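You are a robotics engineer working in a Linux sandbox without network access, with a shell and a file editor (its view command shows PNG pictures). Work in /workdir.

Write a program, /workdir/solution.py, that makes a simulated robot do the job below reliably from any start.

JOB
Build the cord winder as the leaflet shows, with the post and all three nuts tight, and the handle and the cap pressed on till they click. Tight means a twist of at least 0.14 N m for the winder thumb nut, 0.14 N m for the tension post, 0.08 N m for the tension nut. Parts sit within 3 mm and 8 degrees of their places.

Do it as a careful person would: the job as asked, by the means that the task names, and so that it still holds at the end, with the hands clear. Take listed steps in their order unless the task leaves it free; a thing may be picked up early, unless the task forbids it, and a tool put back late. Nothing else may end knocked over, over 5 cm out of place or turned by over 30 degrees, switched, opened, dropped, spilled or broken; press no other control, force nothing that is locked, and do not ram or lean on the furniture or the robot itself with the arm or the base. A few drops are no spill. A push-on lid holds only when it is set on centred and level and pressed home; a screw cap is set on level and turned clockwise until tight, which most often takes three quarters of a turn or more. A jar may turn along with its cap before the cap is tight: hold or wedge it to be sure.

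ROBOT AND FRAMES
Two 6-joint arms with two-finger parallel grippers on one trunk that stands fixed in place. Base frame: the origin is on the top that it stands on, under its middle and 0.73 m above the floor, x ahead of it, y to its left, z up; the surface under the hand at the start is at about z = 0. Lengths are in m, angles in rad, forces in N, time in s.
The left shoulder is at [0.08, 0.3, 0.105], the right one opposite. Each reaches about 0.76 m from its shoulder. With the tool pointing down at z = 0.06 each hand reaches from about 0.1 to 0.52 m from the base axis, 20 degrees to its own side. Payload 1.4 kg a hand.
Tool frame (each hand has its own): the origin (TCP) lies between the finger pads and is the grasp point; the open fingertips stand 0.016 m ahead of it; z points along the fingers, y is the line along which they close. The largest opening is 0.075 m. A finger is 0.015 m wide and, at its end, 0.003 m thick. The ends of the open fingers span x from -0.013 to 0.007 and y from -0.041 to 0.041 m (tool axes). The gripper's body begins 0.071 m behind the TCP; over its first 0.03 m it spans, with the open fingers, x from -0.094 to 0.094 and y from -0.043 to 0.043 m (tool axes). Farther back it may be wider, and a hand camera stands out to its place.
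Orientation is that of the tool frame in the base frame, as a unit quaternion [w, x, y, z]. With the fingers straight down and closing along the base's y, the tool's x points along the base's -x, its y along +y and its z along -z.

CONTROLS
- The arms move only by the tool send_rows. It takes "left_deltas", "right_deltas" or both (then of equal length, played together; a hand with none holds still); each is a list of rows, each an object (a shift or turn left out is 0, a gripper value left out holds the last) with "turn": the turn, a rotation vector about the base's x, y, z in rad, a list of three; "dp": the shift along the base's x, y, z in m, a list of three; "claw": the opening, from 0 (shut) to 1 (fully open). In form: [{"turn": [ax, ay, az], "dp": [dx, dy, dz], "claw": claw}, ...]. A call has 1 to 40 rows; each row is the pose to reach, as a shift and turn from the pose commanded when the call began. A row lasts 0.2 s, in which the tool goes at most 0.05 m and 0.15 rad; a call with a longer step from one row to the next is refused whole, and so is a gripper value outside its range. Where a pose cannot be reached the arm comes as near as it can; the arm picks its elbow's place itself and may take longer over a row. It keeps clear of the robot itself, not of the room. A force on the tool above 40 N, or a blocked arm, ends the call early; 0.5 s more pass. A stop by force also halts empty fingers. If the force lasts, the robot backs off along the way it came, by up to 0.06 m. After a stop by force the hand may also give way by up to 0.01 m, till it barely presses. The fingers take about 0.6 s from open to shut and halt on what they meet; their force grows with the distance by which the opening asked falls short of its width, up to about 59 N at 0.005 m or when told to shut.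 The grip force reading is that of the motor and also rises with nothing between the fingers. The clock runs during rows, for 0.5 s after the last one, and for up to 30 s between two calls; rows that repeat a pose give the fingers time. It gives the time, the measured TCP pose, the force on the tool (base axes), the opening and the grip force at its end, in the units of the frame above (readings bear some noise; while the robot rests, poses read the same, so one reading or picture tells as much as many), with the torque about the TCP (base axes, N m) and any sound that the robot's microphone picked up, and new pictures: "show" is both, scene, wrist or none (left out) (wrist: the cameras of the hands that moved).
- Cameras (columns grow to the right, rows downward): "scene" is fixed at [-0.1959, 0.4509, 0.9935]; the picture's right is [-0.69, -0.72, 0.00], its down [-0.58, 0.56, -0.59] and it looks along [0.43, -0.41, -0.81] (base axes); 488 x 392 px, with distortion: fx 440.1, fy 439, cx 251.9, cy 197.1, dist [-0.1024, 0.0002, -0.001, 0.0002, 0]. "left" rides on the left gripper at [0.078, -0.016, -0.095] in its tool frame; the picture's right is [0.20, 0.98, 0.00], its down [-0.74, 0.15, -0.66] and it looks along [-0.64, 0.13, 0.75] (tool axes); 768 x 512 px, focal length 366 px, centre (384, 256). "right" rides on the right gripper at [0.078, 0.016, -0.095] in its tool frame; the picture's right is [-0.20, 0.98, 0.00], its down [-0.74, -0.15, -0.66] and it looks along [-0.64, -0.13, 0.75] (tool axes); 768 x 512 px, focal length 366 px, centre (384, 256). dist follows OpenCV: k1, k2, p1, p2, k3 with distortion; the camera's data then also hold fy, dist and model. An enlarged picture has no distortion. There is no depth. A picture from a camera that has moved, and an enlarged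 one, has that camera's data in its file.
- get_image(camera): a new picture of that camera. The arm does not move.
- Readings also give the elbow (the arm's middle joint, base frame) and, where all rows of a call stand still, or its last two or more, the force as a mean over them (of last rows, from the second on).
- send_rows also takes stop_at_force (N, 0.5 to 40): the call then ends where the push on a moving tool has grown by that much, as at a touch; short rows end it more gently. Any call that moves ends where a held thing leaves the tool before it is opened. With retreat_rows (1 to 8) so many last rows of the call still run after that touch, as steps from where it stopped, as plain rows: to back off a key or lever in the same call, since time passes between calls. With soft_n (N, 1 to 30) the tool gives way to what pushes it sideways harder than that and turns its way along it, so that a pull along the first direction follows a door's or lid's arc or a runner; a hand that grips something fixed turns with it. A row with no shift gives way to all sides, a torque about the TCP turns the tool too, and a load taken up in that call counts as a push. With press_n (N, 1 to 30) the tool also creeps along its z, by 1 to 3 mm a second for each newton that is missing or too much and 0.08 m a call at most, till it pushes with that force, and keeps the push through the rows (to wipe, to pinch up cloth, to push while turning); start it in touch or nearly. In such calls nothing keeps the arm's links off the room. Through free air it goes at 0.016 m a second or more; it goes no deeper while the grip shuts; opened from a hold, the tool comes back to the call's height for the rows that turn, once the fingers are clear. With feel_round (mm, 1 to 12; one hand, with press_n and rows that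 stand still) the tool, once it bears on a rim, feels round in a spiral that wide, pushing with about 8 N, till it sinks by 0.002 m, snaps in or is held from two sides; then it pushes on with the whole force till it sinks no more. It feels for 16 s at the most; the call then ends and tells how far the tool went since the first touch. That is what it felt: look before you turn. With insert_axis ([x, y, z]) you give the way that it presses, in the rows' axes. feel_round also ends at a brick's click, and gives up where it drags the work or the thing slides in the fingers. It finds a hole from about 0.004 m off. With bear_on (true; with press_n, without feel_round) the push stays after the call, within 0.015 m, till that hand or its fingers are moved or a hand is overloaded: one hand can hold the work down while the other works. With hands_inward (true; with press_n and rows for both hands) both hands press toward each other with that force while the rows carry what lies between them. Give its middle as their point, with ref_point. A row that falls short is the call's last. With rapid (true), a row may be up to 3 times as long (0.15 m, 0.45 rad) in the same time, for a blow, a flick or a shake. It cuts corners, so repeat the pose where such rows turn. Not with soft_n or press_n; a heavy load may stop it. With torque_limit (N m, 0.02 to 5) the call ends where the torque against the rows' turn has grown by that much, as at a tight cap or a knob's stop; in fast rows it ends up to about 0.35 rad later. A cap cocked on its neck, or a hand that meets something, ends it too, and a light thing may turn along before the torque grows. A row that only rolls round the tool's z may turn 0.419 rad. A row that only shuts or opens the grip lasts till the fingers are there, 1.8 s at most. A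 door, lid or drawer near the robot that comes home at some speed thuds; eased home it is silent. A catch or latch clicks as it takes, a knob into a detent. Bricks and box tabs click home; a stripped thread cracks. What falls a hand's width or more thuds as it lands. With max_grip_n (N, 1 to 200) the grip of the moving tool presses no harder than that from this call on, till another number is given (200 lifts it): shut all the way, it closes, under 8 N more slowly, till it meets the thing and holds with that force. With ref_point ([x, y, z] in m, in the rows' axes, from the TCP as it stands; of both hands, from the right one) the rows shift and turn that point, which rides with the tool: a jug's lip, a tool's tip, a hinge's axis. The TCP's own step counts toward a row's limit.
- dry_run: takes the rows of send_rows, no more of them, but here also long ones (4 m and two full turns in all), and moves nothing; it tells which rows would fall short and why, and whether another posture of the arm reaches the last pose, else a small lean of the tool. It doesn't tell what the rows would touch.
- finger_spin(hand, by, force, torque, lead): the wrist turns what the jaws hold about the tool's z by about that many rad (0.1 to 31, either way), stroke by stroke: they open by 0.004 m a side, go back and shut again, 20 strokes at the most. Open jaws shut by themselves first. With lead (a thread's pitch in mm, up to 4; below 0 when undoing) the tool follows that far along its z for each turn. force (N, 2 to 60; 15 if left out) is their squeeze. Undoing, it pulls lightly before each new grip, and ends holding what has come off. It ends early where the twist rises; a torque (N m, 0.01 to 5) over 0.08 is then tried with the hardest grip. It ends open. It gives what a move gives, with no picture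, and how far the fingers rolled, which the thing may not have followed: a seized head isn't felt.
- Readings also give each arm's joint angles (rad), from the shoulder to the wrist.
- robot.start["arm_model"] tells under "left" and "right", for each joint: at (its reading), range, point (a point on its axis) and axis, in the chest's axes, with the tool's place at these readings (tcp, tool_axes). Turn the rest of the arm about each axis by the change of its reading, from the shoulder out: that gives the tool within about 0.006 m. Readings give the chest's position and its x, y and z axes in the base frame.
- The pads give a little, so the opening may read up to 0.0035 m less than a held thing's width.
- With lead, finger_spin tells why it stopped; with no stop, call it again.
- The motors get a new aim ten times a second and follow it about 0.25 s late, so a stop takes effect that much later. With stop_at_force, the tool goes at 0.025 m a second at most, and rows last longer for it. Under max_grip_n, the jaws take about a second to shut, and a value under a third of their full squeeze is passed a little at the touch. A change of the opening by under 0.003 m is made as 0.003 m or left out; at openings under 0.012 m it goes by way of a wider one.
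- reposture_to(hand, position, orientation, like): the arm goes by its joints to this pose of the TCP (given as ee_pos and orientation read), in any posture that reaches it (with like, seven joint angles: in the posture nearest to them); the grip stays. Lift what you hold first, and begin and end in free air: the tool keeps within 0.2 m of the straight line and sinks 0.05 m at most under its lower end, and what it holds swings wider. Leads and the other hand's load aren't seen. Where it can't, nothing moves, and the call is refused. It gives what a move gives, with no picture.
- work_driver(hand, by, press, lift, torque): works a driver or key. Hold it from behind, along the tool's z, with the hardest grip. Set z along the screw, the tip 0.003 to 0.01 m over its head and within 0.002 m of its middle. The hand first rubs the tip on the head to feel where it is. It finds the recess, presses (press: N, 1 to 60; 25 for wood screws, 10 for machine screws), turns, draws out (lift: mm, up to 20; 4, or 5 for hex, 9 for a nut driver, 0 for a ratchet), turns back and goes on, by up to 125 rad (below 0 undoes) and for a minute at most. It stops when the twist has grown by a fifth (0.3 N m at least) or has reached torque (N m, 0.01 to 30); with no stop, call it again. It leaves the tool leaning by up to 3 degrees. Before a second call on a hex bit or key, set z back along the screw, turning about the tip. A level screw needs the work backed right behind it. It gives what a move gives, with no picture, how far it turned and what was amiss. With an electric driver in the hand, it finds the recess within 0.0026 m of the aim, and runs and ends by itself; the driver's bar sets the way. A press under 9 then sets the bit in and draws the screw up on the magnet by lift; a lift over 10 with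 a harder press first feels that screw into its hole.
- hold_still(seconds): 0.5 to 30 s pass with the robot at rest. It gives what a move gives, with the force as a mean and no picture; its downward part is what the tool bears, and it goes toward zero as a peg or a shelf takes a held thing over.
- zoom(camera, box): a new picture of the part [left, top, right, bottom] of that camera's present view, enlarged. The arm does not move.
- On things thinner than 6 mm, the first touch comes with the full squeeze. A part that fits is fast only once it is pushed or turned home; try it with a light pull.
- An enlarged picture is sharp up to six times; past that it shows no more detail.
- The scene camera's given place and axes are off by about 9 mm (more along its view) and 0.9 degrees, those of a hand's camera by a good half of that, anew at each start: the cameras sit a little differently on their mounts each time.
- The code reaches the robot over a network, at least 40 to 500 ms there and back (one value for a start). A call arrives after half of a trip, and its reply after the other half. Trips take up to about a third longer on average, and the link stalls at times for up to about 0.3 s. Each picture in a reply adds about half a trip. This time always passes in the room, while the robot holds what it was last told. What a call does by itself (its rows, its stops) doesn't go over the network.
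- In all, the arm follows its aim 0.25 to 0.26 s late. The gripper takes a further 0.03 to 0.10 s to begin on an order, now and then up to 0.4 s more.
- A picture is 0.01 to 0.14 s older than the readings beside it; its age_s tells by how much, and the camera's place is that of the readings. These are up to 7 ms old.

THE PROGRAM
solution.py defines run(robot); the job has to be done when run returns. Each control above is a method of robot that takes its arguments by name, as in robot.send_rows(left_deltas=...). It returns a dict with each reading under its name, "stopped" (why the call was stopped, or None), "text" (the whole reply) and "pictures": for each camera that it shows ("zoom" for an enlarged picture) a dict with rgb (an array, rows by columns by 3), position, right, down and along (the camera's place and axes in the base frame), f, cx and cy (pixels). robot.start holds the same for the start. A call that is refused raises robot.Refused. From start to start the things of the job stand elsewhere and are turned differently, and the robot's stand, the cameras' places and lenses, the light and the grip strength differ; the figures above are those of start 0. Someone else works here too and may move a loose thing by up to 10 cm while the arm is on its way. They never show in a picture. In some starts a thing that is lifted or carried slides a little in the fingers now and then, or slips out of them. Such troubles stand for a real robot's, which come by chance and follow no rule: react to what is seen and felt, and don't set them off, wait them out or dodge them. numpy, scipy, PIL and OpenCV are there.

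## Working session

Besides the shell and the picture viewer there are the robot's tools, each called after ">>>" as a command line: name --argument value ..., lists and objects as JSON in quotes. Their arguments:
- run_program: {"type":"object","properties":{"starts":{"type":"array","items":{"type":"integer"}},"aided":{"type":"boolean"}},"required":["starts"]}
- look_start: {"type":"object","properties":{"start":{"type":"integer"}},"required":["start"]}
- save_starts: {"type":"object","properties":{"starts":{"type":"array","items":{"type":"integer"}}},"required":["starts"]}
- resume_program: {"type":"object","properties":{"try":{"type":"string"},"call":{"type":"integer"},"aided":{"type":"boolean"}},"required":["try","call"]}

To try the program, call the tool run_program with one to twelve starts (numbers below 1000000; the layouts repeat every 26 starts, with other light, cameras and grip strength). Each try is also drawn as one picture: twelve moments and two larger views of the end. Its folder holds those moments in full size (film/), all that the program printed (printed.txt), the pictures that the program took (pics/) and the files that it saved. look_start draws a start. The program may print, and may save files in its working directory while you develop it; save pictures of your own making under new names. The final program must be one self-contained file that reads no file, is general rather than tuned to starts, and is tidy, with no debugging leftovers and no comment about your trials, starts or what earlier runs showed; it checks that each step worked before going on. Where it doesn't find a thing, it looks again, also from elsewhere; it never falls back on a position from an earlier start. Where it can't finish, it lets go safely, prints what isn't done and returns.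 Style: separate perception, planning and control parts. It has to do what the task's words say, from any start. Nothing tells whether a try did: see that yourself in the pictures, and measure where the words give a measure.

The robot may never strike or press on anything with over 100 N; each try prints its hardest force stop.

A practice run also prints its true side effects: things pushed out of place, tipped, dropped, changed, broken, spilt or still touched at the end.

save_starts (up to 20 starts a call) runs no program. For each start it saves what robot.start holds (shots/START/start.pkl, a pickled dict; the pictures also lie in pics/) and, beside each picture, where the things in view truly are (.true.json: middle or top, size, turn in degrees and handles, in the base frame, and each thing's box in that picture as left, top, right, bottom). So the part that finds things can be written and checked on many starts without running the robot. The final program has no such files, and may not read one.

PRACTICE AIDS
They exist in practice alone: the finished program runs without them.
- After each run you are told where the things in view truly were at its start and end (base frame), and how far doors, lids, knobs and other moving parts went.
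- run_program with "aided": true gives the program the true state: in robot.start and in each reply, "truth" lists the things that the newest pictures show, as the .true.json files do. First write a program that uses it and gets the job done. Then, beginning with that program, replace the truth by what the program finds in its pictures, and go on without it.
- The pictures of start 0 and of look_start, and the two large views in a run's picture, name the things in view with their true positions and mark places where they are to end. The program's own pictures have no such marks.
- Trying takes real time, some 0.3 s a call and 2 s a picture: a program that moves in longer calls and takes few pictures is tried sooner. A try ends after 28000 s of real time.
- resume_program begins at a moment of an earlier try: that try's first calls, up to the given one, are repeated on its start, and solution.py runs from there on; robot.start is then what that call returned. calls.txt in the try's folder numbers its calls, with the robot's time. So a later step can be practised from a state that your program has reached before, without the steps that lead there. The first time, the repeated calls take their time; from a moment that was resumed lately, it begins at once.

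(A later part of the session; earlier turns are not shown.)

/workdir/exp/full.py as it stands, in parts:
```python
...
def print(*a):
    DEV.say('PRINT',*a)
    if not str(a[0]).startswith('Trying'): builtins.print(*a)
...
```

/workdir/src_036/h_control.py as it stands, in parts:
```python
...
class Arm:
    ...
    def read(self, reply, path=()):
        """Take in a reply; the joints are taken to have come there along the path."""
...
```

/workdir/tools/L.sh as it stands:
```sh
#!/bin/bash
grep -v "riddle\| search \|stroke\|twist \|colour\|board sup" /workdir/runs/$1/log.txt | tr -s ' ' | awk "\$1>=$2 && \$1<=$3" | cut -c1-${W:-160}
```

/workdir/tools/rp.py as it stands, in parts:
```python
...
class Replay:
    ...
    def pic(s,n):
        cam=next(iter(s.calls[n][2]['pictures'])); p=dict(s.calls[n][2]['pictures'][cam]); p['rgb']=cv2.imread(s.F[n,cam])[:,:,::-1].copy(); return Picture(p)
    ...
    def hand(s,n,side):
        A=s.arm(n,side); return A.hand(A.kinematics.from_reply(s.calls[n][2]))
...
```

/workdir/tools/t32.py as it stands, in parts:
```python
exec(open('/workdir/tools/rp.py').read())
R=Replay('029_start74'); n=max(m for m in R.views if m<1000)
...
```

```bash
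cd /workdir && cat > /tmp/sh.py <<'E'
import sys
exec(open('/workdir/tools/rp.py').read())
R=Replay(sys.argv[1]); ns=[int(a) for a in sys.argv[2:]]
tiles=[]
for n in ns:
    im=cv2.resize(R.pic(n).rgb,(510,340)); im=np.clip(255*(im/255.)**0.7,0,255).astype(np.uint8); cv2.putText(im,str(n),(5,20),0,0.7,(255,255,0),2); tiles.append(im)
while len(tiles)%3: tiles.append(tiles[0]*0)
cv2.imwrite('/tmp/sh.png',np.vstack([np.hstack(tiles[i:i+3]) for i in range(0,len(tiles),3)])[:,:,::-1])
E
python /tmp/sh.py 037_start242 472 493 496 499 567 597; tools/L.sh 037_start245 690 830 | cut -c1-210 | head -60
```

```text
 690 refit sup 0.48 [1.4 0.3 0. ] doubt 1.6
 694 touch below 1.5 0.87 [-0.3 0.4 2.9]
 696 closed gap 17.0 of 18.0 [ 0.5 -0.6 1.4] [2.9 1.5 1.6]
 697 pull out 6.5 [-0.3 -1.2 -1.6]
 700 load sup 0.55 [ 0.94 -0.32 0.98 0.36 -0.04 0.08]
 709 inspect tension post right [ 336.2 -280.6 9.2] 90/z-2/0.40/1.00 90/z-0/0.30/-0.37 90/z-0/0.30/-0.40 88/z3/0.26/-0.97 127/z-6/0.27/-1.19 lead 0.13
 709 plan 6.9 ('right', 45) 
 712 refit sup 0.70 [0.75 0.87 0.25] doubt 1.3
 715 touch below 1.5 1.1 [-2.8 -1.6 7.6]
 717 closed gap 16.6 of 18.0 [0.5 0.1 1.1] [0.9 0. 0.2]
 718 pull out 4.3 [ 0.1 1. -3.1]
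 721 load sup 0.61 [ 1. -0.2 0.1 -0.8 1.2 0.6]
 721 hover lean 43 gap 16.6 [ 1.2 -1.6 2.7 0.1 -0.4 -0.2] true z 58 (est 57.0) tilt 1 yaw -92
 724 gauge None
 732 gate 8.4 try 0 droop 5.8 [ 0.2 -1.4 14.8] [-0.5 -1.1 4.2] [-1.6 0.1 2.5] true z 49 (est 47.8) tilt 2 yaw -92
 738 check sup 0.03 vis 1.00 [-0. -0.1 -0.1 0.9 -1.7 -0.2]
 741 check sup 0.05 vis 0.99 [-0. 0.4 6.9 -0.4 0.2 0.3]
 744 check sup 0.04 vis 0.97 [-0. 0. 4.7 -0.4 1. 1.3]
 747 reject tension post [500.6 -9.3 9. ] tilt 90 sup 0.73 vis 1.00 [0.87 0.24 0.45] rest
 747 reject tension post [500.7 -9.3 8.9] tilt 90 sup 0.71 vis 1.00 [0.87 0.24 0.45] lean
 750 reject tension post [500. -8.5 9. ] tilt 90 sup 0.70 vis 0.98 [0.83 0.27 0.48] rest
 759 reject tension post [501.3 -12.1 11.1] tilt 89 sup 0.63 vis 1.00 [0.85 0.5 0.4 ] rest
 762 reject tension post [500.5 -8.7 9.1] tilt 90 sup 0.77 vis 1.00 [0.86 0.28 0.39] rest
 762 reject tension post [500.5 -8.8 9.2] tilt 90 sup 0.79 vis 1.00 [0.86 0.28 0.39] lean
 775 reject tension post [499.8 -8.9 8.9] tilt 90 sup 0.76 vis 1.00 [0.86 0.43 0.39] rest
 775 reject tension post [499.1 -10.9 14. ] tilt 109 sup 0.58 vis 1.00 [0.81 0.4 0.4 ] lean
 782 reject drive flange [ 669.2 -138.3 33.7] tilt 104 sup 0.43 vis 0.77 [0.13 0.93 0.07] rest
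 796 reject thumb nut [ -32.6 -101.3 10. ] tilt 47 sup 0.62 vis 0.78 [0.23 0.47 0.39] rest
 827 PRINT Trying again, as the tension post cannot be found
```

View /tmp/sh.png

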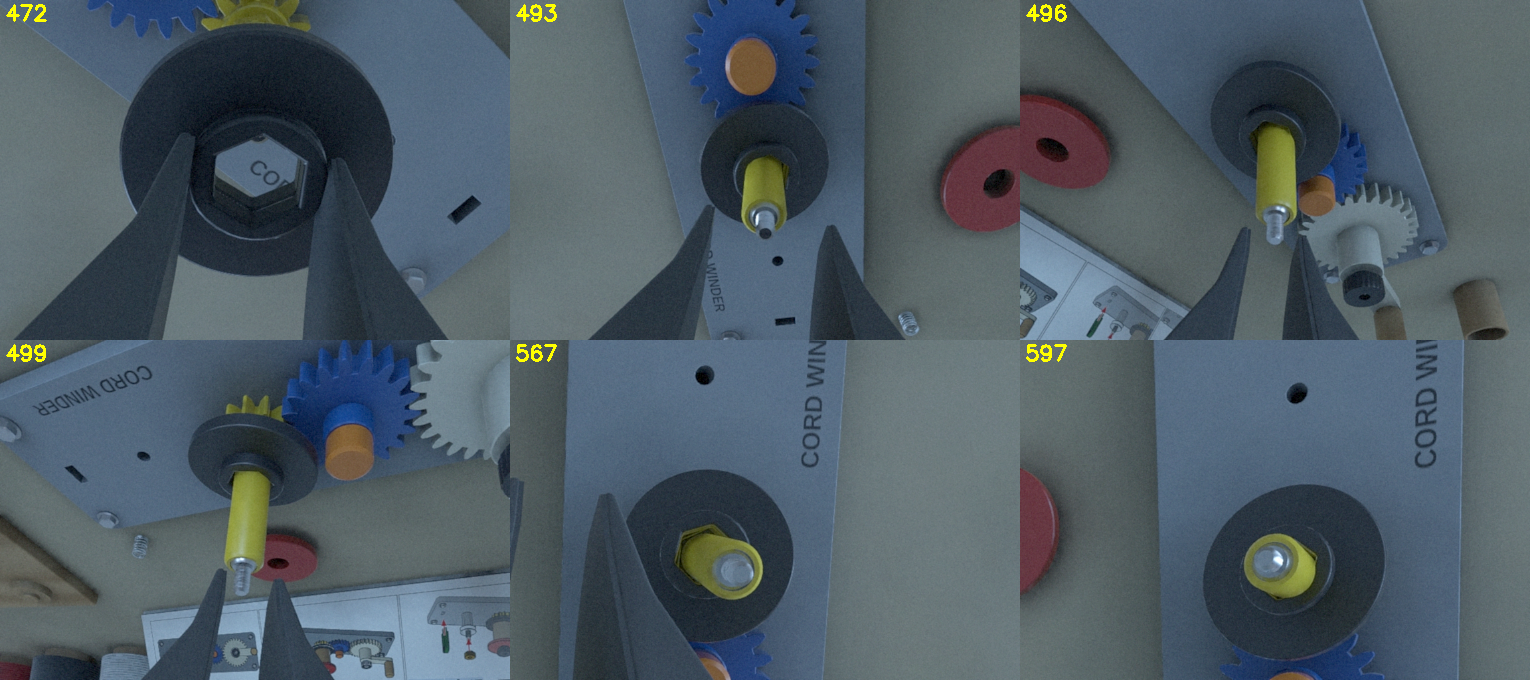

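```bash
cd /workdir && python /tmp/sh.py 037_start245 720 721 736 746 747 762; sed -n '720,738p' runs/037_start245/calls.txt | cut -c1-150; cat src/h_control.py
```

```text
720 1617.1 s get_image
721 1617.9 s zoom
722 1620.0 s send_rows
723 1622.2 s send_rows
724 1624.0 s send_rows
725 1625.4 s send_rows
726 1627.2 s send_rows
727 1629.3 s send_rows
728 1630.5 s send_rows
729 1631.7 s send_rows
730 1632.9 s send_rows
731 1634.1 s send_rows
732 1636.5 s send_rows
733 1637.9 s send_rows
734 1639.1 s send_rows
735 1640.5 s send_rows
736 1642.7 s send_rows
737 1643.1 s get_image
738 1643.8 s zoom


# ======================================================================================
# Control: the arms
# ======================================================================================

class Trouble(Exception):
    """A step did not go as planned; the job looks again and tries anew."""


class OutOfSight(Trouble):
    """No camera can be brought near a place."""


# What the numerical libraries raise where a picture shows too little to reckon with.
DEGENERATE = (ArithmeticError, IndexError, ValueError, QhullError, cv2.error)


class Arm:
    """Moves one arm by its joints, making up for their friction, and keeps what it last read."""

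    STIFFNESS = np.array([100.0, 120.0, 100.0, 10.0, 10.0, 10.0])
    ROW_SHIFT, ROW_TURN, ROWS = 0.048, 0.145, 40

    def __init__(self, robot, model):
        self.robot, self.model, self.side, self.kinematics = robot, model, model.side, model.kinematics
        self.q, self.lag, self.reply = self.kinematics.from_reply(robot.start), np.zeros(6), robot.start
        self.heard, self.squeezing, self.other = "", False, None
        self.lose_track()

    @staticmethod
    def drag(q):
        """By how much each joint trails its command; friction grows with the load on it."""
        reach = 0.264 * np.sin(q[1]) + 0.25 * np.cos(q[1] + q[2] - 0.24)
        return np.array([5, max(33 * reach - 1, 4), 9.3, 5 + 6 * abs(q[1:4].sum()), 5 + 6 * abs(q[4]), 6.3]) * 1e-3

    @property
    def gap(self):
        return self.reply[self.side + "_finger_gap"]

    @property
    def force(self):
        return np.array(self.reply[self.side + "_contact_force"])

    @property
    def hand(self):
        return self.model.hand(self.q, self.lag)

    def read(self, reply, path=()):
        """Take in a reply; the joints are taken to have come there along the path."""
        q = self.kinematics.from_reply(reply)
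        trail = np.array([self.q, *path]) if len(path) else np.array([self.q, q])
        steps = np.diff(trail, axis=0)
        share = np.abs(steps) + 1e-9
        for step in steps + (q - trail[-1]) * share / share.sum(0):
            self.lag = np.clip(self.lag - step / TrueArm.PLAY, -1, 1)
        self.q, self.reply = q, reply

    @property
    def twist(self):
        """The moment with which the hand turns what it holds clockwise, as seen from above."""
        return self.reply[self.side + "_moment"][2]

    def lose_track(self):
        """Take the readings for the command, which is no longer known exactly."""
        self.aim, self.sent, self.way, self.adrift = self.q, self.kinematics.forward(self.q), np.zeros(6), True

    def reposture(self, q):
        """Let the robot go to the joint angles by itself, which also makes its command known."""
        T = self.kinematics.forward(q)
        x, y, z, w = Rotation.from_matrix(T[:3, :3]).as_quat()
        try:
            self.read(self.robot.reposture_to(hand=self.side, position=T[:3, 3].round(4).tolist(), orientation=[w, x, y, z]))
        except self.robot.Refused as refusal:
            raise Trouble(f"a move of the {self.side} arm was refused: {refusal}") from None
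        self.aim, self.sent, self.way, self.adrift = np.array(q), T, np.zeros(6), False

    def command(self, aims, path=(), claw=None, **options):
        """Send joint commands as rows, splitting the steps that are too long and rounding them as the robot does."""
        rows, last = [], self.aim
        for aim in np.clip(aims, self.kinematics.lower + 0.004, self.kinematics.upper - 0.004):
            step = difference(self.kinematics.forward(aim), self.kinematics.forward(last))
            turn = max(np.linalg.norm(step[3:]), np.abs(aim - last).max())
            count = int(max(np.linalg.norm(step[:3]) / self.ROW_SHIFT, turn / self.ROW_TURN)) + 1
            rows, last = [*rows, *np.linspace(last, aim, count + 1)[1:]], aim
        while rows:
            steps = np.array([difference(T, self.sent) for T in self.kinematics.forward(np.array(rows[:self.ROWS]))])
            steps = np.c_[steps[:, :3].round(4), steps[:, 3:].round(3)]
            count = next((i for i, step in enumerate(steps) if np.linalg.norm(step[3:]) > 2.9), len(steps))
            deltas = [{"dp": step[:3].tolist(), "turn": step[3:].tolist()} for step in steps[:count]]
            if claw is not None:
                deltas[0]["claw"], self.squeezing = float(np.clip(claw / FULL_OPENING, 0, 1)), claw == 0
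            try:
                reply = self.robot.send_rows(**{self.side + "_deltas": deltas}, **options)
            except self.robot.Refused as refusal:
                self.adrift = True
                raise Trouble(f"a move of the {self.side} arm was refused: {refusal}") from None
            self.heard += str(reply.get("heard", ""))
            if reply["stopped"] or "out of reach" in reply["text"]:
                self.halt(reply, np.array([self.aim, *rows[:count]]))
            self.aim, self.sent, rows = rows[count - 1], nudged(self.sent, steps[count - 1]), rows[count:]
        self.read(reply, path)

    def halt(self, reply, trail):
        """Give up a move that ended early, which resets both arms' commands; leave a barred posture by the trail."""
        barred = not reply["stopped"] and not self.adrift
        for arm in (self, self.other):
            arm.read(reply)
            arm.lose_track()
        if barred:
            self.kinematics.barred = np.vstack([self.kinematics.barred, self.q])
            self.command(trail[:np.abs(trail - self.q).sum(1).argmin() or 1][:-4:-1])
        raise Trouble(f"the {self.side} arm was stopped: {reply['stopped'] or 'out of reach'}")

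    def follow(self, path, press=0.0, **options):
        """Run through readings, one a row, each joint commanded ahead by its friction and by a downward press."""
        aims, last = [], self.q
        for q in path:
            moving = np.abs(q - last) > 4e-4
            self.way, last = np.where(moving, np.sign(q - last), self.way), np.where(moving, q, last)
            lead = self.wound(q, apply(self.model.hand(q), Grasp.PAD), np.r_[-press * EZ, 0, 0, 0]) if press else 0.0
            aims.append(q + self.way * self.drag(q) + lead)
        self.command(np.array(aims), path, **options)

    def move(self, waypoints, speed=1.0, **options):
        """Run the joints straight from one waypoint to the next, slowing down at each."""
        path, last = [], self.q
        for q in waypoints:
            poses = self.kinematics.forward(np.linspace(last, q, 9))
            steps = np.array([difference(b, a) for a, b in zip(poses, poses[1:])])
            rows = 8 * max(np.linalg.norm(steps[:, :3], axis=1).max() / 0.042, np.linalg.norm(steps[:, 3:], axis=1).max() / 0.13)
            path += [last + share * (q - last) for share in eased(rows / speed)]
            last = q
        self.follow(path, **options)

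    def line(self, start, goal, pace):
        """Readings that take the true hand straight from one pose to another, by about pace metres a row."""
        step = difference(goal, start)
        rows = max(np.linalg.norm(step[:3]) / pace, np.linalg.norm(step[3:]) / 0.12)
        return self.model.solve(np.array([nudged(start, share * step) for share in eased(rows)]))

    def passable(self, path):
        """The beginning of a path, as far as it is within the arm's limits or no further beyond them than now."""
        return path[np.cumprod(self.kinematics.margin(path) > min(self.kinematics.margin(self.q) - 0.01, 0)) > 0]

    def glide(self, goal, pace=15 * MM, press=0.0):
        path = self.line(self.model.hand(self.q), goal, pace)
        if len(self.passable(path)) < len(path):
            raise Trouble(f"the {self.side} arm cannot reach that far")
        self.follow(path, press)

    def withdraw(self, lift, draw=0.0):
        """Rise straight, then draw back along the fingers, as far as the arm can. Gives the height that it lacks."""
        top = backed_off(self.hand, lift)
        legs = [self.line(self.model.hand(self.q), top, 10 * MM), self.line(top, backed_off(top, 0, draw), 15 * MM)]
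        path = self.passable(np.vstack(legs[:1 + (draw > 0)]))
        if not len(path):
            return 0.0
        self.follow(path)
        return self.model.hand(path[-1])[2, 3] - self.hand[2, 3]

    def touch_down(self, T, point, expected, most):
        """Sink slowly from the pose T till a point of the hand's frame is held up. Gives how far it got, or None."""
        for depth in np.arange(expected + 5 * MM, most + 5 * MM, 3 * MM):
            self.glide(shifted(T, -depth * EZ), 2.5 * MM)
            sunk = (apply(T, point) - apply(self.hand, point))[2]
            if sunk < depth - 3.8 * MM:
                return sunk
        return None

    def settle(self, T, point):
        """Make up for what a point of the hand's frame has fallen short of the pose T."""
        for _ in range(3):
            miss = apply(T, point) - apply(self.hand, point)
            if np.linalg.norm(miss[:2]) < 1.8 * MM and miss[2] > -1.2 * MM or miss[2] < -6 * MM:
                break
            self.glide(shifted(T, 0.3 * miss))

    def wound(self, q, point, wrench):
        """By how much the joints' commands must lead for the hand to exert a force at a point, and a moment."""
        return self.model.sensitivity(q, self.lag, point)[:, :6].T @ wrench / self.STIFFNESS

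    def exert(self, point, force=(0, 0, 0), moment=(0, 0, 0)):
        lead = self.wound(self.q, point, np.r_[force, moment])
        self.command([self.q + lead + np.clip(lead, -self.drag(self.q), self.drag(self.q))] * 2)

    def relax(self):
        self.way = np.zeros(6)
        self.command([self.q])

    def circle(self, hand, axis, start, end, press=0.0):
        """Turn the hand's pose about a vertical axis from one angle to another."""
        turns = start + (end - start) * eased(abs(end - start) / 0.135)
        self.follow(self.model.solve(hinged(twist(EZ, axis), turns) @ hand), press)

    def trim(self, point, target, tolerance, tries=6):
        """Bring a point of the hand's frame over a target, moving only the wrist, whose steps are the finest."""
        for _ in range(tries):
            now = apply(self.hand, point)
            if np.linalg.norm((target - now)[:2]) < tolerance:
                break
            step = np.zeros(6)
            step[3:5] = np.linalg.solve(self.model.sensitivity(self.q, self.lag, now)[:2, 3:5], (target - now)[:2])
            step[np.abs(step) < 0.45 * tolerance / Body.LEVERS] = 0
            self.way = np.sign(step)
            self.command([self.q + step + self.way * (self.drag(self.q) + TrueArm.PLAY * (self.way * self.lag + 1))])

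    def set_gap(self, gap):
        self.command([self.aim], claw=gap, max_grip_n=200)

    def grip(self, force):
        self.command([self.aim], claw=0.0, max_grip_n=force)

    def view(self):
        reply = self.robot.get_image(camera=self.side)
        return View(self.model, self.q, self.lag, self.gap, Picture(reply["pictures"][self.side]))

    def enlarged(self, view, point, radius):
        """An enlarged picture of what lies within a radius of a point."""
        seen = apply(inv(view.camera), point)
        size = np.array([view.picture.width, view.picture.height])
        half = np.clip(view.picture.f * radius / max(seen[2], 0.03), 43, 255) * np.array([1.5, 1])
        middle = np.clip(view.picture.project(seen), half, size - half)
        reply = self.robot.zoom(camera=self.side, box=np.r_[middle - half, middle + half].astype(int).tolist())
        return Picture(reply["pictures"]["zoom"])


def eased(rows):
    """The shares of a way at the ends of about so many rows, beginning and ending slowly."""
    count = int(np.ceil(rows + 2.2)) if rows > 0.8 else 1 + int(rows > 0.3)
    paces = np.minimum(np.minimum(np.arange(1, count + 1) * 0.45, np.arange(count, 0, -1) ** 1.5 * 0.17), 1)
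    return np.cumsum(paces) / paces.sum()Traceback (most recent call last):
  File "/tmp/sh.py", line 6, in <module>
    im=cv2.resize(R.pic(n).rgb,(510,340)); im=np.clip(255*(im/255.)**0.7,0,255).astype(np.uint8); cv2.putText(im,str(n),(5,20),0,0.7,(255,255,0),2); tiles.append(im)
                  ~~~~~^^^
  File "<string>", line 25, in pic
StopIteration
```

View /tmp/sh.png

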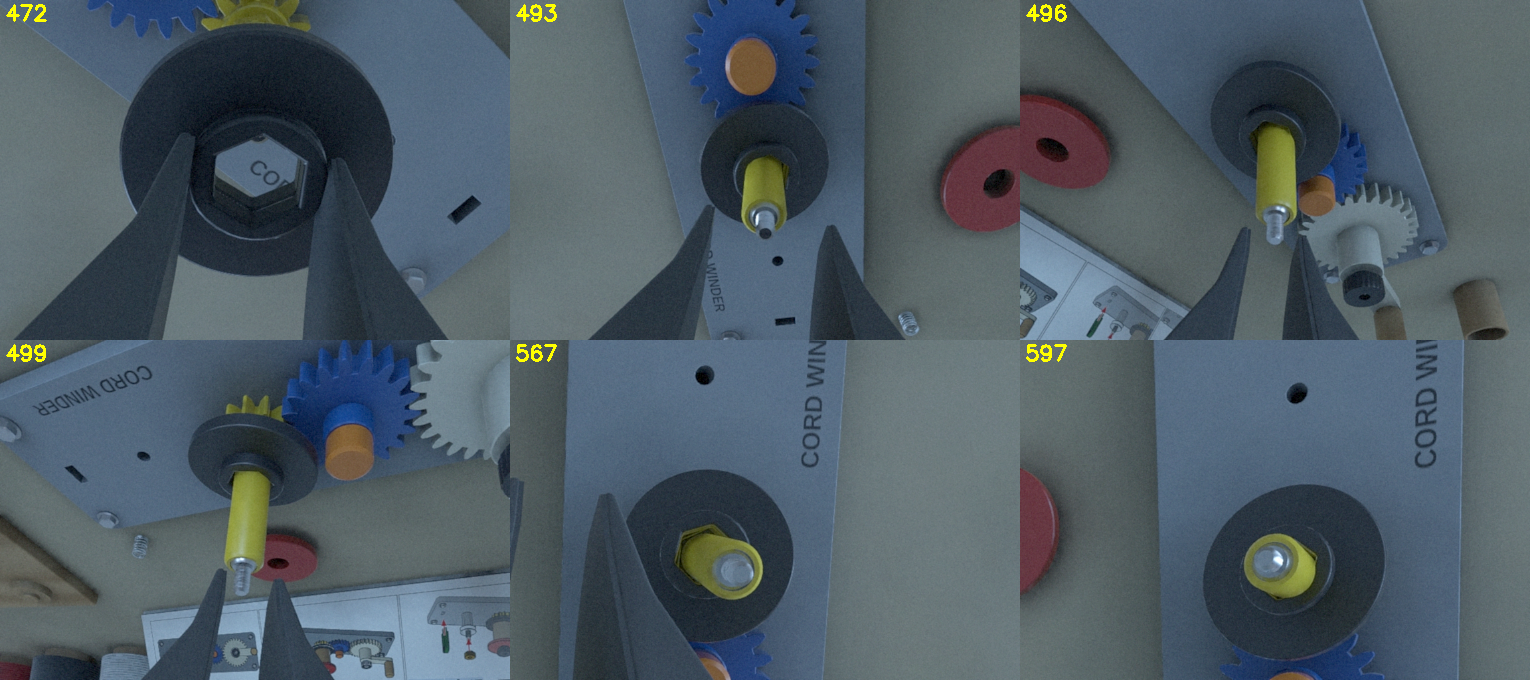

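```bash
cd /workdir && python /tmp/sh.py 037_start245 720 721 737 746 747 762; cat > /tmp/s245.py <<'E'
exec(open('/workdir/tools/rp.py').read())
R=Replay('037_start245')
for n in range(719,737):
    name,kw,r=R.calls[n]
    if name!='send_rows': continue
    H=R.hand(n,'right'); tr=[t for t in r.get('truth',[]) if t['name']=='tension post']
    print(n,H[:3,3]*1e3,np.array(r['right_ee_pos'])*1e3,np.array(kw['right_deltas'][-1]['dp'])*1e3,np.array(kw['right_deltas'][-1]['turn'])*1e3,r['right_contact_force'],np.round(r['right_joint angles'],3).tolist(),tr and (np.array(tr[0]['centre'])*1e3,tr[0]['tilt']))
E
python /tmp/s245.py; grep -h "gauge" runs/03[3-7]*/log.txt | awk '{printf "%s ", $3}'
```

```text
719 [ 406.8 -167.4   59.6] [ 407.3 -160.2   62.6] [ 80.1 130.1   8.4] [  351.  1985. -1799.] [-0.4, -0.1, 0.1] [-0.024, 0.534, 0.0, 1.742, 1.051, 0.782, 1.412] (array([ 401., -148.,   58.]), 1)
722 [ 414.2 -174.6   57.8] [ 414.8 -167.2   60.9] [10.3 -9.8  0. ] [-38. -13.  17.] [-2.5, 0.0, -0.1] [-0.038, 0.565, 0.0, 1.686, 1.087, 0.808, 1.386] (array([ 409., -155.,   56.]), 2)
723 [ 413.9 -171.8   50.4] [ 414.3 -164.5   53.6] [ -3.4   5.4 -13.2] [18. 15. -3.] [1.4, -0.9, 1.5] [-0.033, 0.578, 0.0, 1.705, 1.052, 0.796, 1.389] (array([ 409., -154.,   49.]), 1)
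724 [ 414.6 -173.8   50. ] [ 415.  -166.4   53.2] [ 0.  -5.3 -5.7] [-18.  -8.   3.] [0.4, 0.4, 2.8] [-0.04, 0.579, 0.0, 1.705, 1.051, 0.796, 1.386] (array([ 409., -155.,   49.]), 1)
725 [ 412.  -173.5   52.4] [ 412.6 -166.1   55.4] [ 3.   3.4 23.3] [ -1. -29.  10.] [-1.3, 0.6, -0.8] [-0.033, 0.574, 0.0, 1.695, 1.079, 0.81, 1.381] (array([ 407., -156.,   50.]), 2)
726 [ 406.8 -168.5   54.9] [ 407.2 -161.2   57.9] [-8.4  8.2  0.4] [ 19.  16. -12.] [2.8, -0.9, -0.1] [-0.021, 0.546, 0.0, 1.73, 1.058, 0.806, 1.405] (array([ 402., -151.,   53.]), 2)
727 [ 408.9 -168.2   60.5] [ 409.3 -160.9   63.7] [ 3.  -0.1  6.8] [-1. -7.  0.] [1.8, 0.0, -2.5] [-0.021, 0.536, 0.0, 1.721, 1.063, 0.805, 1.408] (array([ 404., -151.,   58.]), 2)
728 [ 408.5 -168.1   61.5] [ 408.9 -160.7   64.6] [-2.6 -1.2 -5.3] [11. 21. -3.] [1.8, -1.2, -1.0] [-0.023, 0.536, 0.0, 1.721, 1.068, 0.798, 1.408] (array([ 404., -150.,   60.]), 2)
729 [ 408.6 -168.5   61.4] [ 409.  -161.2   64.5] [ 0.2 -0.4 -0. ] [ 1.  2. -2.] [0.8, -0.1, -0.2] [-0.024, 0.536, 0.0, 1.721, 1.068, 0.798, 1.408] (array([ 404., -151.,   60.]), 2)
730 [ 408.6 -168.5   61.4] [ 409.  -161.2   64.5] [ 0.1 -0.4  0. ] [ 1. -0. -1.] [0.0, 0.2, -0.9] [-0.024, 0.536, 0.0, 1.721, 1.068, 0.798, 1.408] (array([ 404., -151.,   60.]), 2)
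731 [ 408.6 -168.5   61.4] [ 409.  -161.2   64.5] [0. 0. 0.] [ 0. -0.  0.] [0.5, 1.1, -0.9] [-0.024, 0.536, 0.0, 1.721, 1.068, 0.798, 1.408] (array([ 404., -151.,   60.]), 2)
732 [ 407.6 -167.5   50.4] [ 408.  -160.2   53.5] [ -2.1   2.  -19. ] [-11.   1.  11.] [-1.6, 0.1, 2.5] [-0.021, 0.546, 0.0, 1.752, 1.018, 0.798, 1.41] (array([ 403., -150.,   49.]), 2)
733 [ 409.  -166.7   50.6] [ 409.4 -159.4   53.8] [ 4.8 -0.1  1. ] [  0. -23.   4.] [-1.2, -0.6, 1.8] [-0.021, 0.555, 0.0, 1.744, 1.021, 0.789, 1.405] (array([ 404., -149.,   49.]), 1)
734 [ 408.5 -166.9   50.9] [ 409.  -159.6   54. ] [-1.6 -1.9  4. ] [-1.  4. -7.] [-0.6, 0.2, 0.0] [-0.021, 0.553, 0.0, 1.744, 1.025, 0.791, 1.407] (array([ 404., -149.,   49.]), 1)
735 [ 409.5 -166.8   50.7] [ 409.9 -159.5   53.8] [ 0.  0. -0.] [ 0. -0. -0.] [-0.4, -0.5, -0.5] [-0.021, 0.553, 0.0, 1.744, 1.018, 0.789, 1.407] (array([ 400., -145.,   49.]), 11)
736 [ 409.3 -168.6   77.9] [ 410.  -161.2   81. ] [ 2.9 -3.5 34.2] [-11. -15.  -7.] [0.1, 0.0, -1.1] [-0.026, 0.511, 0.0, 1.693, 1.117, 0.791, 1.407] (array([494.,   2.,   9.]), 90)
1.9 2.7 2.2 0.53 0.56 0.05 0.7 1.8 0.51 1.3 -0.61 0.69 0.27 0.09 1.7 -0.17 1.4 -0.13 1.9 1.8 1.7 0.76 1.0 0.94 1.9 1.6 0.94 1.1 1.9 0.64 1.5 1.0 0.39 0.46 0.76 0.49 2.7 1.5 1.2 0.53 1.0 0.37 1.0 1.1 -0.11 0.16 0.61 2.3 0.69 -0.05 1.5 1.5 3.0 None 
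```

View /tmp/sh.png

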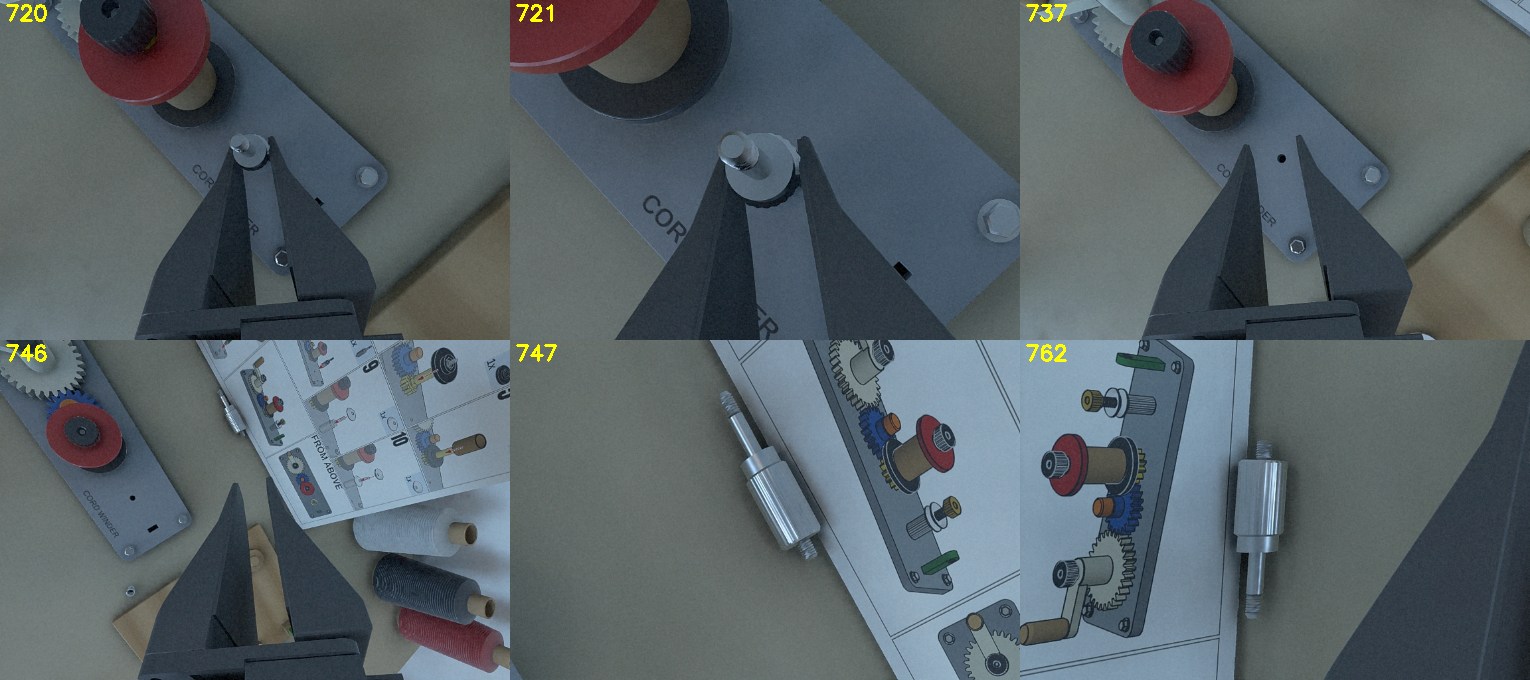

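```bash
cd /workdir && ls exp tools; cat > /tmp/rj2.py <<'E'
import re,glob,numpy as np,collections
for f in sorted(glob.glob('/workdir/runs/03[3-7]*/log.txt')+glob.glob('/workdir/runs/02[5-7]*/log.txt')):
    G=[]
    for l in open(f):
        m=re.match(r'\s*(\d+)\s+reject (.*?) \[(.*?)\] tilt (\d+) sup (\S+) vis (\S+) \[(.*?)\]',l)
        if not m: continue
        p=np.array(m[3].split(),float); sh=np.array(m[7].split(),float); s=float(m[5])
        if s<0.55 or sh[0]<0.5: continue
        for g in G:
            if g[0]==m[2] and np.linalg.norm(g[1]-p)<6: g[2].append((int(m[1]),s,*sh)); break
        else: G.append((m[2],p,[(int(m[1]),s,*sh)]))
    for g in G: print(f.split('/')[3],g[0],g[1],len({x[0] for x in g[2]}),[tuple(map(float,x)) for x in g[2][:2]])
E
python /tmp/rj2.py | cut -c1-200
```

```text
exp:
common.py
drag.py
dry.py
dry2.py
dry3.py
e2.py
e3.py
e4.py
e5.py
e6.py
e7.py
e8.py
e9.py
full.py
probe.py
raw.py
survey_only.py

tools:
L.sh
__pycache__
an2.py
an5.py
bench.py
board0.py
build.py
calib0.py
calls.py
chk4.py
crops.py
data.py
dev.py
drift.py
ed.py
fake.py
fingers0.py
fingers1.py
fingers2.py
fric.py
fstat.py
gates.py
ghosts.py
hdr.py
helix0.py
helix1.py
keys.py
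kin0.py
mont.py
moved.py
oor.py
ov.py
parts0.py
parts1.py
pfit.py
pics.py
plate0.py
plate1.py
plot.py
resid.py
rp.py
s0.py
s1.py
s2.py
s3.py
s4.py
s5.py
s6.py
screw.py
seen.py
self0.py
self1.py
self2.py
self3.py
self4.py
shapes.py
sheets.py
stiff.py
surv.py
sync.py
t1.py
t10.py
t11.py
t12.py
t13.py
t14.py
t15.py
t16.py
t17.py
t18.py
t19.py
t2.py
t20.py
t21.py
t22.py
t23.py
t3.py
t30.py
t31.py
t32.py
t4.py
t5.py
t6.py
t7.py
t8.py
t9.py
top.py
track.py
useexp.sh
views0.py
viz.py
wrapper.py
025_start92 thumb nut [ 296.6 -222.2   20.9] 2 [(77.0, 0.61, 0.92, 0.39, 0.05), (77.0, 0.6, 0.91, 0.39, 0.05)]
025_start95 tension spring [320.8 -91.5  21.4] 1 [(79.0, 0.69, 0.91, 0.37, 0.05)]
026_start114 cord guide [ 660.7 -289.6   46.2] 1 [(428.0, 0.87, 0.74, 0.82, 0.0)]
026_start114 drive flange [ 740.2 -233.2    9.1] 1 [(429.0, 0.72, 0.9, 0.38, 0.0)]
026_start121 tension spring [320.2 -91.4  20.8] 2 [(76.0, 0.65, 0.9, 0.24, 0.08), (116.0, 0.64, 0.96, 0.15, 0.11)]
026_start121 tension nut [ 350.6 -321.5    6.4] 3 [(115.0, 0.74, 0.82, 0.53, 0.0), (115.0, 0.74, 0.82, 0.54, 0.0)]
026_start121 tension spring [ 333.7 -113.6   25.9] 1 [(861.0, 0.59, 0.83, 0.0, 0.12)]
027_start131 thumb nut [ 441.6 -412.8    6.9] 1 [(73.0, 0.63, 0.67, 0.99, 0.35)]
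027_start135 tension disc [ 317.5 -557.6   23.8] 2 [(74.0, 0.81, 0.84, 0.17, 0.0), (74.0, 0.81, 0.84, 0.17, 0.0)]
027_start136 tension spring [ 592.9 -168.4   22.4] 3 [(148.0, 0.56, 0.89, 0.28, 0.0), (413.0, 0.64, 0.86, 0.36, 0.0)]
027_start141 thumb nut [106.1 344.1  18. ] 1 [(87.0, 0.56, 0.9, 0.24, 0.59)]
027_start156 tension disc [ 251.4 -413.    23.7] 1 [(73.0, 0.74, 0.75, 0.2, 0.0), (73.0, 0.75, 0.75, 0.2, 0.0)]
027_start156 crank wheel [366.9 371.7  30.9] 1 [(86.0, 0.78, 1.0, 1.0, 0.3)]
033_start197 tension disc [ 293.5 -264.9   22.9] 1 [(69.0, 0.65, 1.0, 0.0, 0.1)]
033_start197 thumb nut [ -25.3 -101.6   10. ] 1 [(92.0, 0.65, 0.88, 0.42, 0.47), (92.0, 0.66, 0.9, 0.4, 0.47)]
034_start185 tension nut [306.9 -37.6  13.8] 1 [(85.0, 0.55, 1.0, 1.0, 0.6)]
034_start185 tension post [ 460.2 -433.5   20.8] 1 [(112.0, 0.66, 0.55, 0.29, 0.0)]
034_start187 top flange [ 420.3 -447.8   12.3] 1 [(68.0, 0.86, 0.9, 0.53, 0.0), (68.0, 0.87, 0.9, 0.53, 0.0)]
035_start218 drive flange [  20.2 -248.7   27.3] 1 [(507.0, 0.57, 0.93, 0.46, 0.59)]
035_start218 drive flange [ 340.2 -109.1   30.9] 6 [(636.0, 0.61, 0.75, 0.15, 0.01), (636.0, 0.65, 0.75, 0.14, 0.01)]
035_start218 drive flange [ 339.1 -108.8   37.4] 2 [(637.0, 0.57, 0.75, 0.15, 0.01), (657.0, 0.62, 0.73, 0.24, 0.0)]
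035_start225 tension spring [ 334.4 -110.1   21.9] 5 [(1211.0, 0.85, 0.89, 0.01, 0.11), (1211.0, 0.85, 0.88, 0.01, 0.1)]
037_start234 crank wheel [367.3 372.2  30.9] 1 [(108.0, 0.78, 0.97, 1.0, 0.33)]
037_start235 thumb nut [ 441.7 -414.     6.7] 1 [(73.0, 0.67, 0.72, 0.99, 0.35)]
037_start239 thumb nut [105.6 349.5  10.6] 1 [(78.0, 0.56, 0.9, 0.23, 0.5)]
037_start240 tension spring [ 593.5 -170.    19. ] 1 [(305.0, 0.64, 0.88, 0.45, 0.0), (305.0, 0.55, 0.86, 0.46, 0.0)]
037_start242 drive flange [330.2 128.7  38.6] 7 [(567.0, 0.66, 0.78, 0.29, 0.0), (597.0, 0.63, 0.84, 0.24, 0.0)]
037_start242 drive flange [329.1 129.6  31. ] 9 [(597.0, 0.71, 0.84, 0.24, 0.0), (693.0, 0.68, 0.82, 0.24, 0.0)]
037_start244 cord guide [ 662.6 -286.7   48. ] 1 [(448.0, 0.79, 0.75, 0.94, 0.0)]
037_start244 drive flange [ 742.3 -230.3   11.8] 1 [(449.0, 0.68, 0.89, 0.47, 0.0)]
037_start245 tension post [500.6  -9.3   9. ] 58 [(747.0, 0.73, 0.87, 0.24, 0.45), (747.0, 0.71, 0.87, 0.24, 0.45)]
037_start245 tension post [499.8 -10.3  15.9] 1 [(1014.0, 0.56, 0.83, 0.48, 0.4)]
```

```bash
cd /workdir && grep -n "def checked" -A6 exp/full.py; grep -n "def found" -A8 exp/full.py; grep -n "def run" -A40 exp/full.py; cat exp/survey_only.py; tools/L.sh 037_start243 480 790 | cut -c1-190 | head -90
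```

```text
27:    def checked(v,step,fit,miss,shown): DEV.say(' check sup %.2f vis %.2f'%(fit.support,fit.visible),miss*DEV.U6); DEV.note('check',v,Thing(step.kind.mesh,shown,step.kind),fit,step=step.name)
28-    def surveyed(job): DEV.say('surveyed; missing',[k.name for k in job.survey.missing()],len(job.survey.loose()),'cpu %.0f'%time.process_time())
29-    def step(job,step): DEV.say('STEP',step.name,'t %.0f cpu %.0f'%(max(a.reply['clock'] for a in job.rig.arms.values()),time.process_time()))
30-def print(*a):
31-    DEV.say('PRINT',*a)
32-    if not str(a[0]).startswith('Trying'): builtins.print(*a)
33-real_run=run
23:    def found(scan,part,g,new):
24-        f=DEV.fits[part.kind]; ok=scan.bears_out(part,f.support); DEV.say('  found' if ok and new else '  reject',part.kind.name,part.middle*1e3,'tilt %.0f sup %.2f vis %.2f'%(tilt_of(part.pose)/DEG,f.support,f.visible),DEV.share,g.__name__[:4]); DEV.note('found',scan.view,part,f)
25-    def inspected(v,part,fits,poll):
26-        DEV.say(' inspect',part.kind.name,v.side,part.middle*1e3,' '.join('%.0f/z%.0f/%.2f/%.2f'%(tilt_of(v.camera@f.pose)/DEG,part.kind.bottom(v.camera@f.pose)*1e3,f.support,f.evidence/fits[0].evidence) for f in fits[:5]),'lead %.2f'%poll.result()[1] if poll.votes else 'none'); DEV.note('inspect',v,part,fits[0] if fits else None)
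27-    def checked(v,step,fit,miss,shown): DEV.say(' check sup %.2f vis %.2f'%(fit.support,fit.visible),miss*DEV.U6); DEV.note('check',v,Thing(step.kind.mesh,shown,step.kind),fit,step=step.name)
28-    def surveyed(job): DEV.say('surveyed; missing',[k.name for k in job.survey.missing()],len(job.survey.loose()),'cpu %.0f'%time.process_time())
29-    def step(job,step): DEV.say('STEP',step.name,'t %.0f cpu %.0f'%(max(a.reply['clock'] for a in job.rig.arms.values()),time.process_time()))
30-def print(*a):
31-    DEV.say('PRINT',*a)
34:def run(robot):
35-    np.set_printoptions(suppress=True,linewidth=200); DEV.robot=dev.Recorder(robot); DEV.f=open('log.txt','w')
36-    try: real_run(DEV.robot)
37-    except Exception: DEV.say('CRASH',traceback.format_exc()); traceback.print_exc(limit=-2)
38-    import resource; builtins.print('cpu %.0f mem %d'%(time.process_time(),resource.getrusage(0).ru_maxrss//1024))
def _build(self):
    DEV.step(self,STEPS[0]); self.rig.look(self.rig.working or self.rig.arms['right'])
Job.build=_build
 480 inspect reel core right [ 210.8 -576. 16.7] 90/z0/0.72/1.00 90/z0/0.69/0.93 90/z0/0.69/0.93 lead 0.45
 480 plan 5.3 ('right', 53) 
 483 refit sup 0.78 [ 0.95 -0.1 0.31] doubt 1.5
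 485 touch below 8.4 None [1.1 0.5 1.6]
 486 closed gap 33.3 of 34.0 [ 0.6 -0.5 -1.1] [0.2 0.3 0.2]
 487 pull out 2.6 [-0.2 -0.5 -2.4]
 490 load sup 0.83 [-1.3 -0.1 0.2 1. -0.5 -1.2]
 490 hover lean 53 gap 33.3 [ 0.52 -0.7 0.87 -0.07 -0.19 0.04] true z 128 (est 127.5) tilt 179 yaw 96
 497 gate 61.1 try 0 droop 1.0 [-1.5 -0.4 62.8] [-0.8 -0.5 54.9] [-0.1 0.7 0.8] true z 114 (est 112.8) tilt 180 yaw 94
 504 gate 5.6 try 0 droop 0.4 [ 0.3 -0.1 6.6] [-0.2 2.5 4.2] [ 1.6 -0.3 3.2] true z 63 (est 62.1) tilt 179 yaw 94
 508 gate 5.6 try 1 droop 1.3 [0. 0. 9.3] [-0.4 1. 4.1] [ 0.9 -0.4 3.9] true z 63 (est 62.0) tilt 179 yaw 94
 515 gate 5.6 try 2 droop 0.7 [-0.3 0.5 9.3] [-1.4 1.8 3.9] [-0.7 -0.8 3. ] true z 63 (est 61.8) tilt 179 yaw 95
 518 gate 5.6 try 3 droop 0.4 [ 0.2 -0.1 9.3] [-0.1 1.3 4. ] [ 0.4 -0.6 1.7] true z 63 (est 61.9) tilt 180 yaw 95
 521 gate 5.6 try 4 droop 1.5 [0.2 0.3 9.8] [-0.5 1.9 4.3] [-0.1 0. 2.3] true z 63 (est 62.2) tilt 180 yaw 95
 524 gate 5.6 try 5 droop 1.2 [ 0.2 -0.1 9. ] [-0.8 0.3 3.6] [ 0.9 -0.3 3.3] true z 63 (est 61.5) tilt 180 yaw 95
 531 gate 5.6 try 6 droop 1.3 [-0.6 0.6 9.7] [-0.9 1.5 3.8] [ 0.1 -0.3 2.4] true z 63 (est 61.7) tilt 179 yaw 95
 534 gate 5.6 try 7 droop 1.4 [-0.2 0.1 9.5] [0.1 0.6 3.6] [-1. -2. 4.] true z 63 (est 61.5) tilt 179 yaw 94
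 534 PRINT Trying again, as the reel core does not go down
 542 check sup 0.76 vis 0.95 [-1. 2.2 5.2 -1.8 -1.5 0.1]
 545 check sup 0.76 vis 0.95 [-1.1 1.7 5.6 -1.8 -1.4 -1.3]
 548 check sup 0.79 vis 0.95 [-1.1 2.3 5.2 -1.6 -1.5 -0. ]
 554 closed gap 32.7 of 34.0 [ 0.7 1.1 -0.6] [ 0.1 -1.2 3.1]
 557 gate 5.6 try 0 droop 1.8 [-0.3 -0.4 10.1] [-1.4 -0.7 5. ] [ 0.6 -0.4 5.8] true z 63 (est 62.9) tilt 178 yaw 94
 564 gate 5.6 try 1 droop 0.8 [-0.7 -0.3 9. ] [-1.1 -0.8 5.1] [0.4 0.6 6.4] true z 63 (est 63.0) tilt 177 yaw 93
 571 gate 5.6 try 2 droop 1.5 [-0.8 -0.2 9.5] [-1.1 0.5 5. ] [ 0.5 -0.3 6.3] true z 63 (est 62.8) tilt 177 yaw 93
 574 gate 5.6 try 3 droop 1.8 [ 0.1 -0.3 9.1] [-0.6 -0.7 4.8] [ 1.7 -0.4 6.9] true z 63 (est 62.6) tilt 176 yaw 93
 581 gate 5.6 try 4 droop 1.5 [-1.2 0.9 9.3] [-0.6 1.1 5.1] [ 0.4 -1.1 3.8] true z 63 (est 63.0) tilt 176 yaw 93
 585 gate 5.6 try 5 droop 0.8 [ 0.3 0.1 10. ] [-0.1 -0.7 5. ] [ 0.2 -0.2 3.9] true z 63 (est 62.9) tilt 174 yaw 92
 590 gate 5.6 try 6 droop 0.1 [-0.3 0.4 7.6] [-0.4 1.2 4.8] [ 1.2 -0.6 7.1] true z 63 (est 62.7) tilt 176 yaw 91
 594 gate 5.6 try 7 droop 0.8 [-0.1 -0.3 10. ] [-1.5 -0.7 4.8] [ 1.1 -0.5 4.6] true z 63 (est 62.7) tilt 172 yaw 91
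 594 PRINT Trying again, as the reel core does not go down
 602 check sup 0.82 vis 0.92 [ 0.9 0. 4.2 -3.2 1.2 2.6]
 605 check sup 0.79 vis 0.95 [-0.1 0.9 6.3 -3.1 0.8 -0.2]
 608 check sup 0.80 vis 1.00 [ 0.6 1.8 5.3 -2.8 1.2 -0.2]
 614 closed gap 32.4 of 34.0 [ 0.81 0.93 -0.2 ] [-0.4 0.1 0.9]
 621 gate 5.6 try 0 droop 0.3 [-1.4 -0.8 8. ] [-1.7 -0.4 4. ] [ 0.2 -1.5 8.6] true z 63 (est 62.1) tilt 179 yaw 91
 624 gate 5.6 try 1 droop 0.2 [ 0.1 0.4 10.1] [0.2 1.8 8.4] [-0.3 0.7 7.6] true z 68 (est 66.5) tilt 176 yaw 90
 629 gate 5.6 try 2 droop 0.0 [-0.6 2.8 8.7] [-0.7 3.1 7.8] [-1. 0. 9.] true z 68 (est 65.9) tilt 176 yaw 90
 634 gate 5.6 try 3 droop 0.0 [0.3 1.2 8.2] [-0.8 0.9 3.6] [-0.4 -1. 6.6] true z 63 (est 61.7) tilt 176 yaw 90
 641 gate 5.6 try 4 droop 1.4 [-0.2 1. 9.4] [-0.4 1.8 4.1] [ 1.2 -0.3 5.2] true z 64 (est 62.2) tilt 175 yaw 89
 648 gate 5.6 try 5 droop 1.0 [-0.7 0.6 7.9] [-1.5 -0.3 4. ] [ 0.8 -0.2 4.6] true z 64 (est 62.1) tilt 175 yaw 90
 655 gate 5.6 try 6 droop 0.6 [-0.6 1.2 8.7] [-0.6 1.4 3.9] [ 0.6 -0.2 3.9] true z 64 (est 62.0) tilt 175 yaw 90
 662 gate 5.6 try 7 droop -0.1 [-0.8 -0.5 7.3] [-0.1 0.1 3.9] [1.1 1. 5.9] true z 64 (est 62.0) tilt 173 yaw 90
 662 PRINT Trying again, as the reel core does not go down
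 670 check sup 0.82 vis 0.95 [ 0.1 -1.3 4.5 -0.2 -0.1 -0.3]
 673 check sup 0.77 vis 0.95 [-0.5 -0.2 5.9 0. -0.1 0.7]
 676 check sup 0.80 vis 0.96 [-0.2 0.6 5. 0.2 0.1 1. ]
 683 closed gap 32.5 of 34.0 [ 0.5 1.2 -0.4] [-0.4 0.7 0.8]
 686 gate 5.6 try 0 droop 0.7 [-0.1 0.4 9.7] [-1.2 -0.1 3.9] [0.9 0.5 7.5] true z 63 (est 61.6) tilt 180 yaw 91
 693 gate 5.6 try 1 droop 0.1 [-0.5 -0.2 7. ] [-1.3 -0.3 3.9] [ 0.6 -0.5 7.1] true z 63 (est 61.6) tilt 180 yaw 91
 697 gate 5.6 try 2 droop 1.1 [-0.4 -0.2 9.2] [-1.2 0. 4. ] [0.4 0. 6.5] true z 63 (est 61.7) tilt 180 yaw 91
 700 gate 5.6 try 3 droop -0.1 [ 0.2 -0.2 9.2] [-1.8 0.5 3.4] [ 0.8 -0.8 4.7] true z 63 (est 61.1) tilt 177 yaw 91
 707 gate 5.6 try 4 droop 1.9 [-0.1 1.2 9. ] [-1.1 1.2 3.3] [1.6 0.3 3.6] true z 63 (est 61.0) tilt 177 yaw 91
 710 gate 5.6 try 5 droop 1.9 [0.1 0.2 9.1] [-0.7 -0.1 3.4] [0.6 0.3 5.3] true z 63 (est 61.1) tilt 177 yaw 91
 717 gate 5.6 try 6 droop 1.8 [-0.4 1.4 9.1] [-1. 2.3 3.2] [0.5 1. 3.1] true z 63 (est 60.9) tilt 177 yaw 91
 720 gate 5.6 try 7 droop 2.5 [0.3 0.1 9.4] [-0. 0.4 3.3] [1.3 0.5 5.8] true z 64 (est 61.0) tilt 175 yaw 91
 720 PRINT Trying again, as the reel core does not go down
 728 check sup 0.83 vis 0.95 [-0.5 -1.8 3.9 -0.2 -0. 0.3]
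 731 check sup 0.77 vis 0.95 [-0.8 -0.8 5.9 0. -0.1 1.3]
 734 check sup 0.80 vis 0.96 [-0.5 0.2 4.9 0.1 0. 1.5]
 740 closed gap 32.7 of 34.0 [ 1.4 0.1 -0.5] [0.3 0.4 1. ]
 747 gate 5.6 try 0 droop 1.8 [-0.5 -0.2 8.6] [-1.1 -0.7 3.8] [ 0.8 -0.1 5.1] true z 63 (est 61.8) tilt 180 yaw 91
 750 gate 5.6 try 1 droop 2.4 [ 0. -0.1 9.3] [-0.9 -1. 3.9] [-0.5 0.9 4.6] true z 63 (est 61.9) tilt 180 yaw 91
 754 gate 5.6 try 2 droop 0.7 [ 0.3 -0.1 9.6] [-1.2 -0. 3.6] [ 1.3 -0.3 5.8] true z 63 (est 61.7) tilt 180 yaw 91
 757 gate 5.6 try 3 droop 0.9 [-0.1 0.1 9.6] [-1.5 -0.7 3.8] [ 0.9 -0.2 5.1] true z 63 (est 61.8) tilt 180 yaw 91
 760 gate 5.6 try 4 droop 2.3 [-0.1 0.3 8.8] [-0.2 0.5 3.5] [ 1.5 -0.2 4.7] true z 63 (est 61.5) tilt 180 yaw 91
 767 gate 5.6 try 5 droop 0.4 [1. 0.4 8.9] [0. 3.1 5.8] [2.1 0.5 7.8] true z 67 (est 63.8) tilt 174 yaw 90
 774 gate 5.6 try 6 droop 1.3 [-1.6 2.4 10. ] [-2. 2.6 2.7] [-0.8 0.6 3.3] true z 64 (est 60.7) tilt 176 yaw 91
 780 check sup 0.59 vis 0.95 [ 1.1 -2.1 7.9 0.8 2.4 2. ]
 783 check sup 0.79 vis 0.95 [ 0.4 -2.2 6.1 4.2 3.1 -1.3]
 786 check sup 0.61 vis 0.95 [ 0.6 -0.3 2.3 0.8 2.1 -0.3]
```

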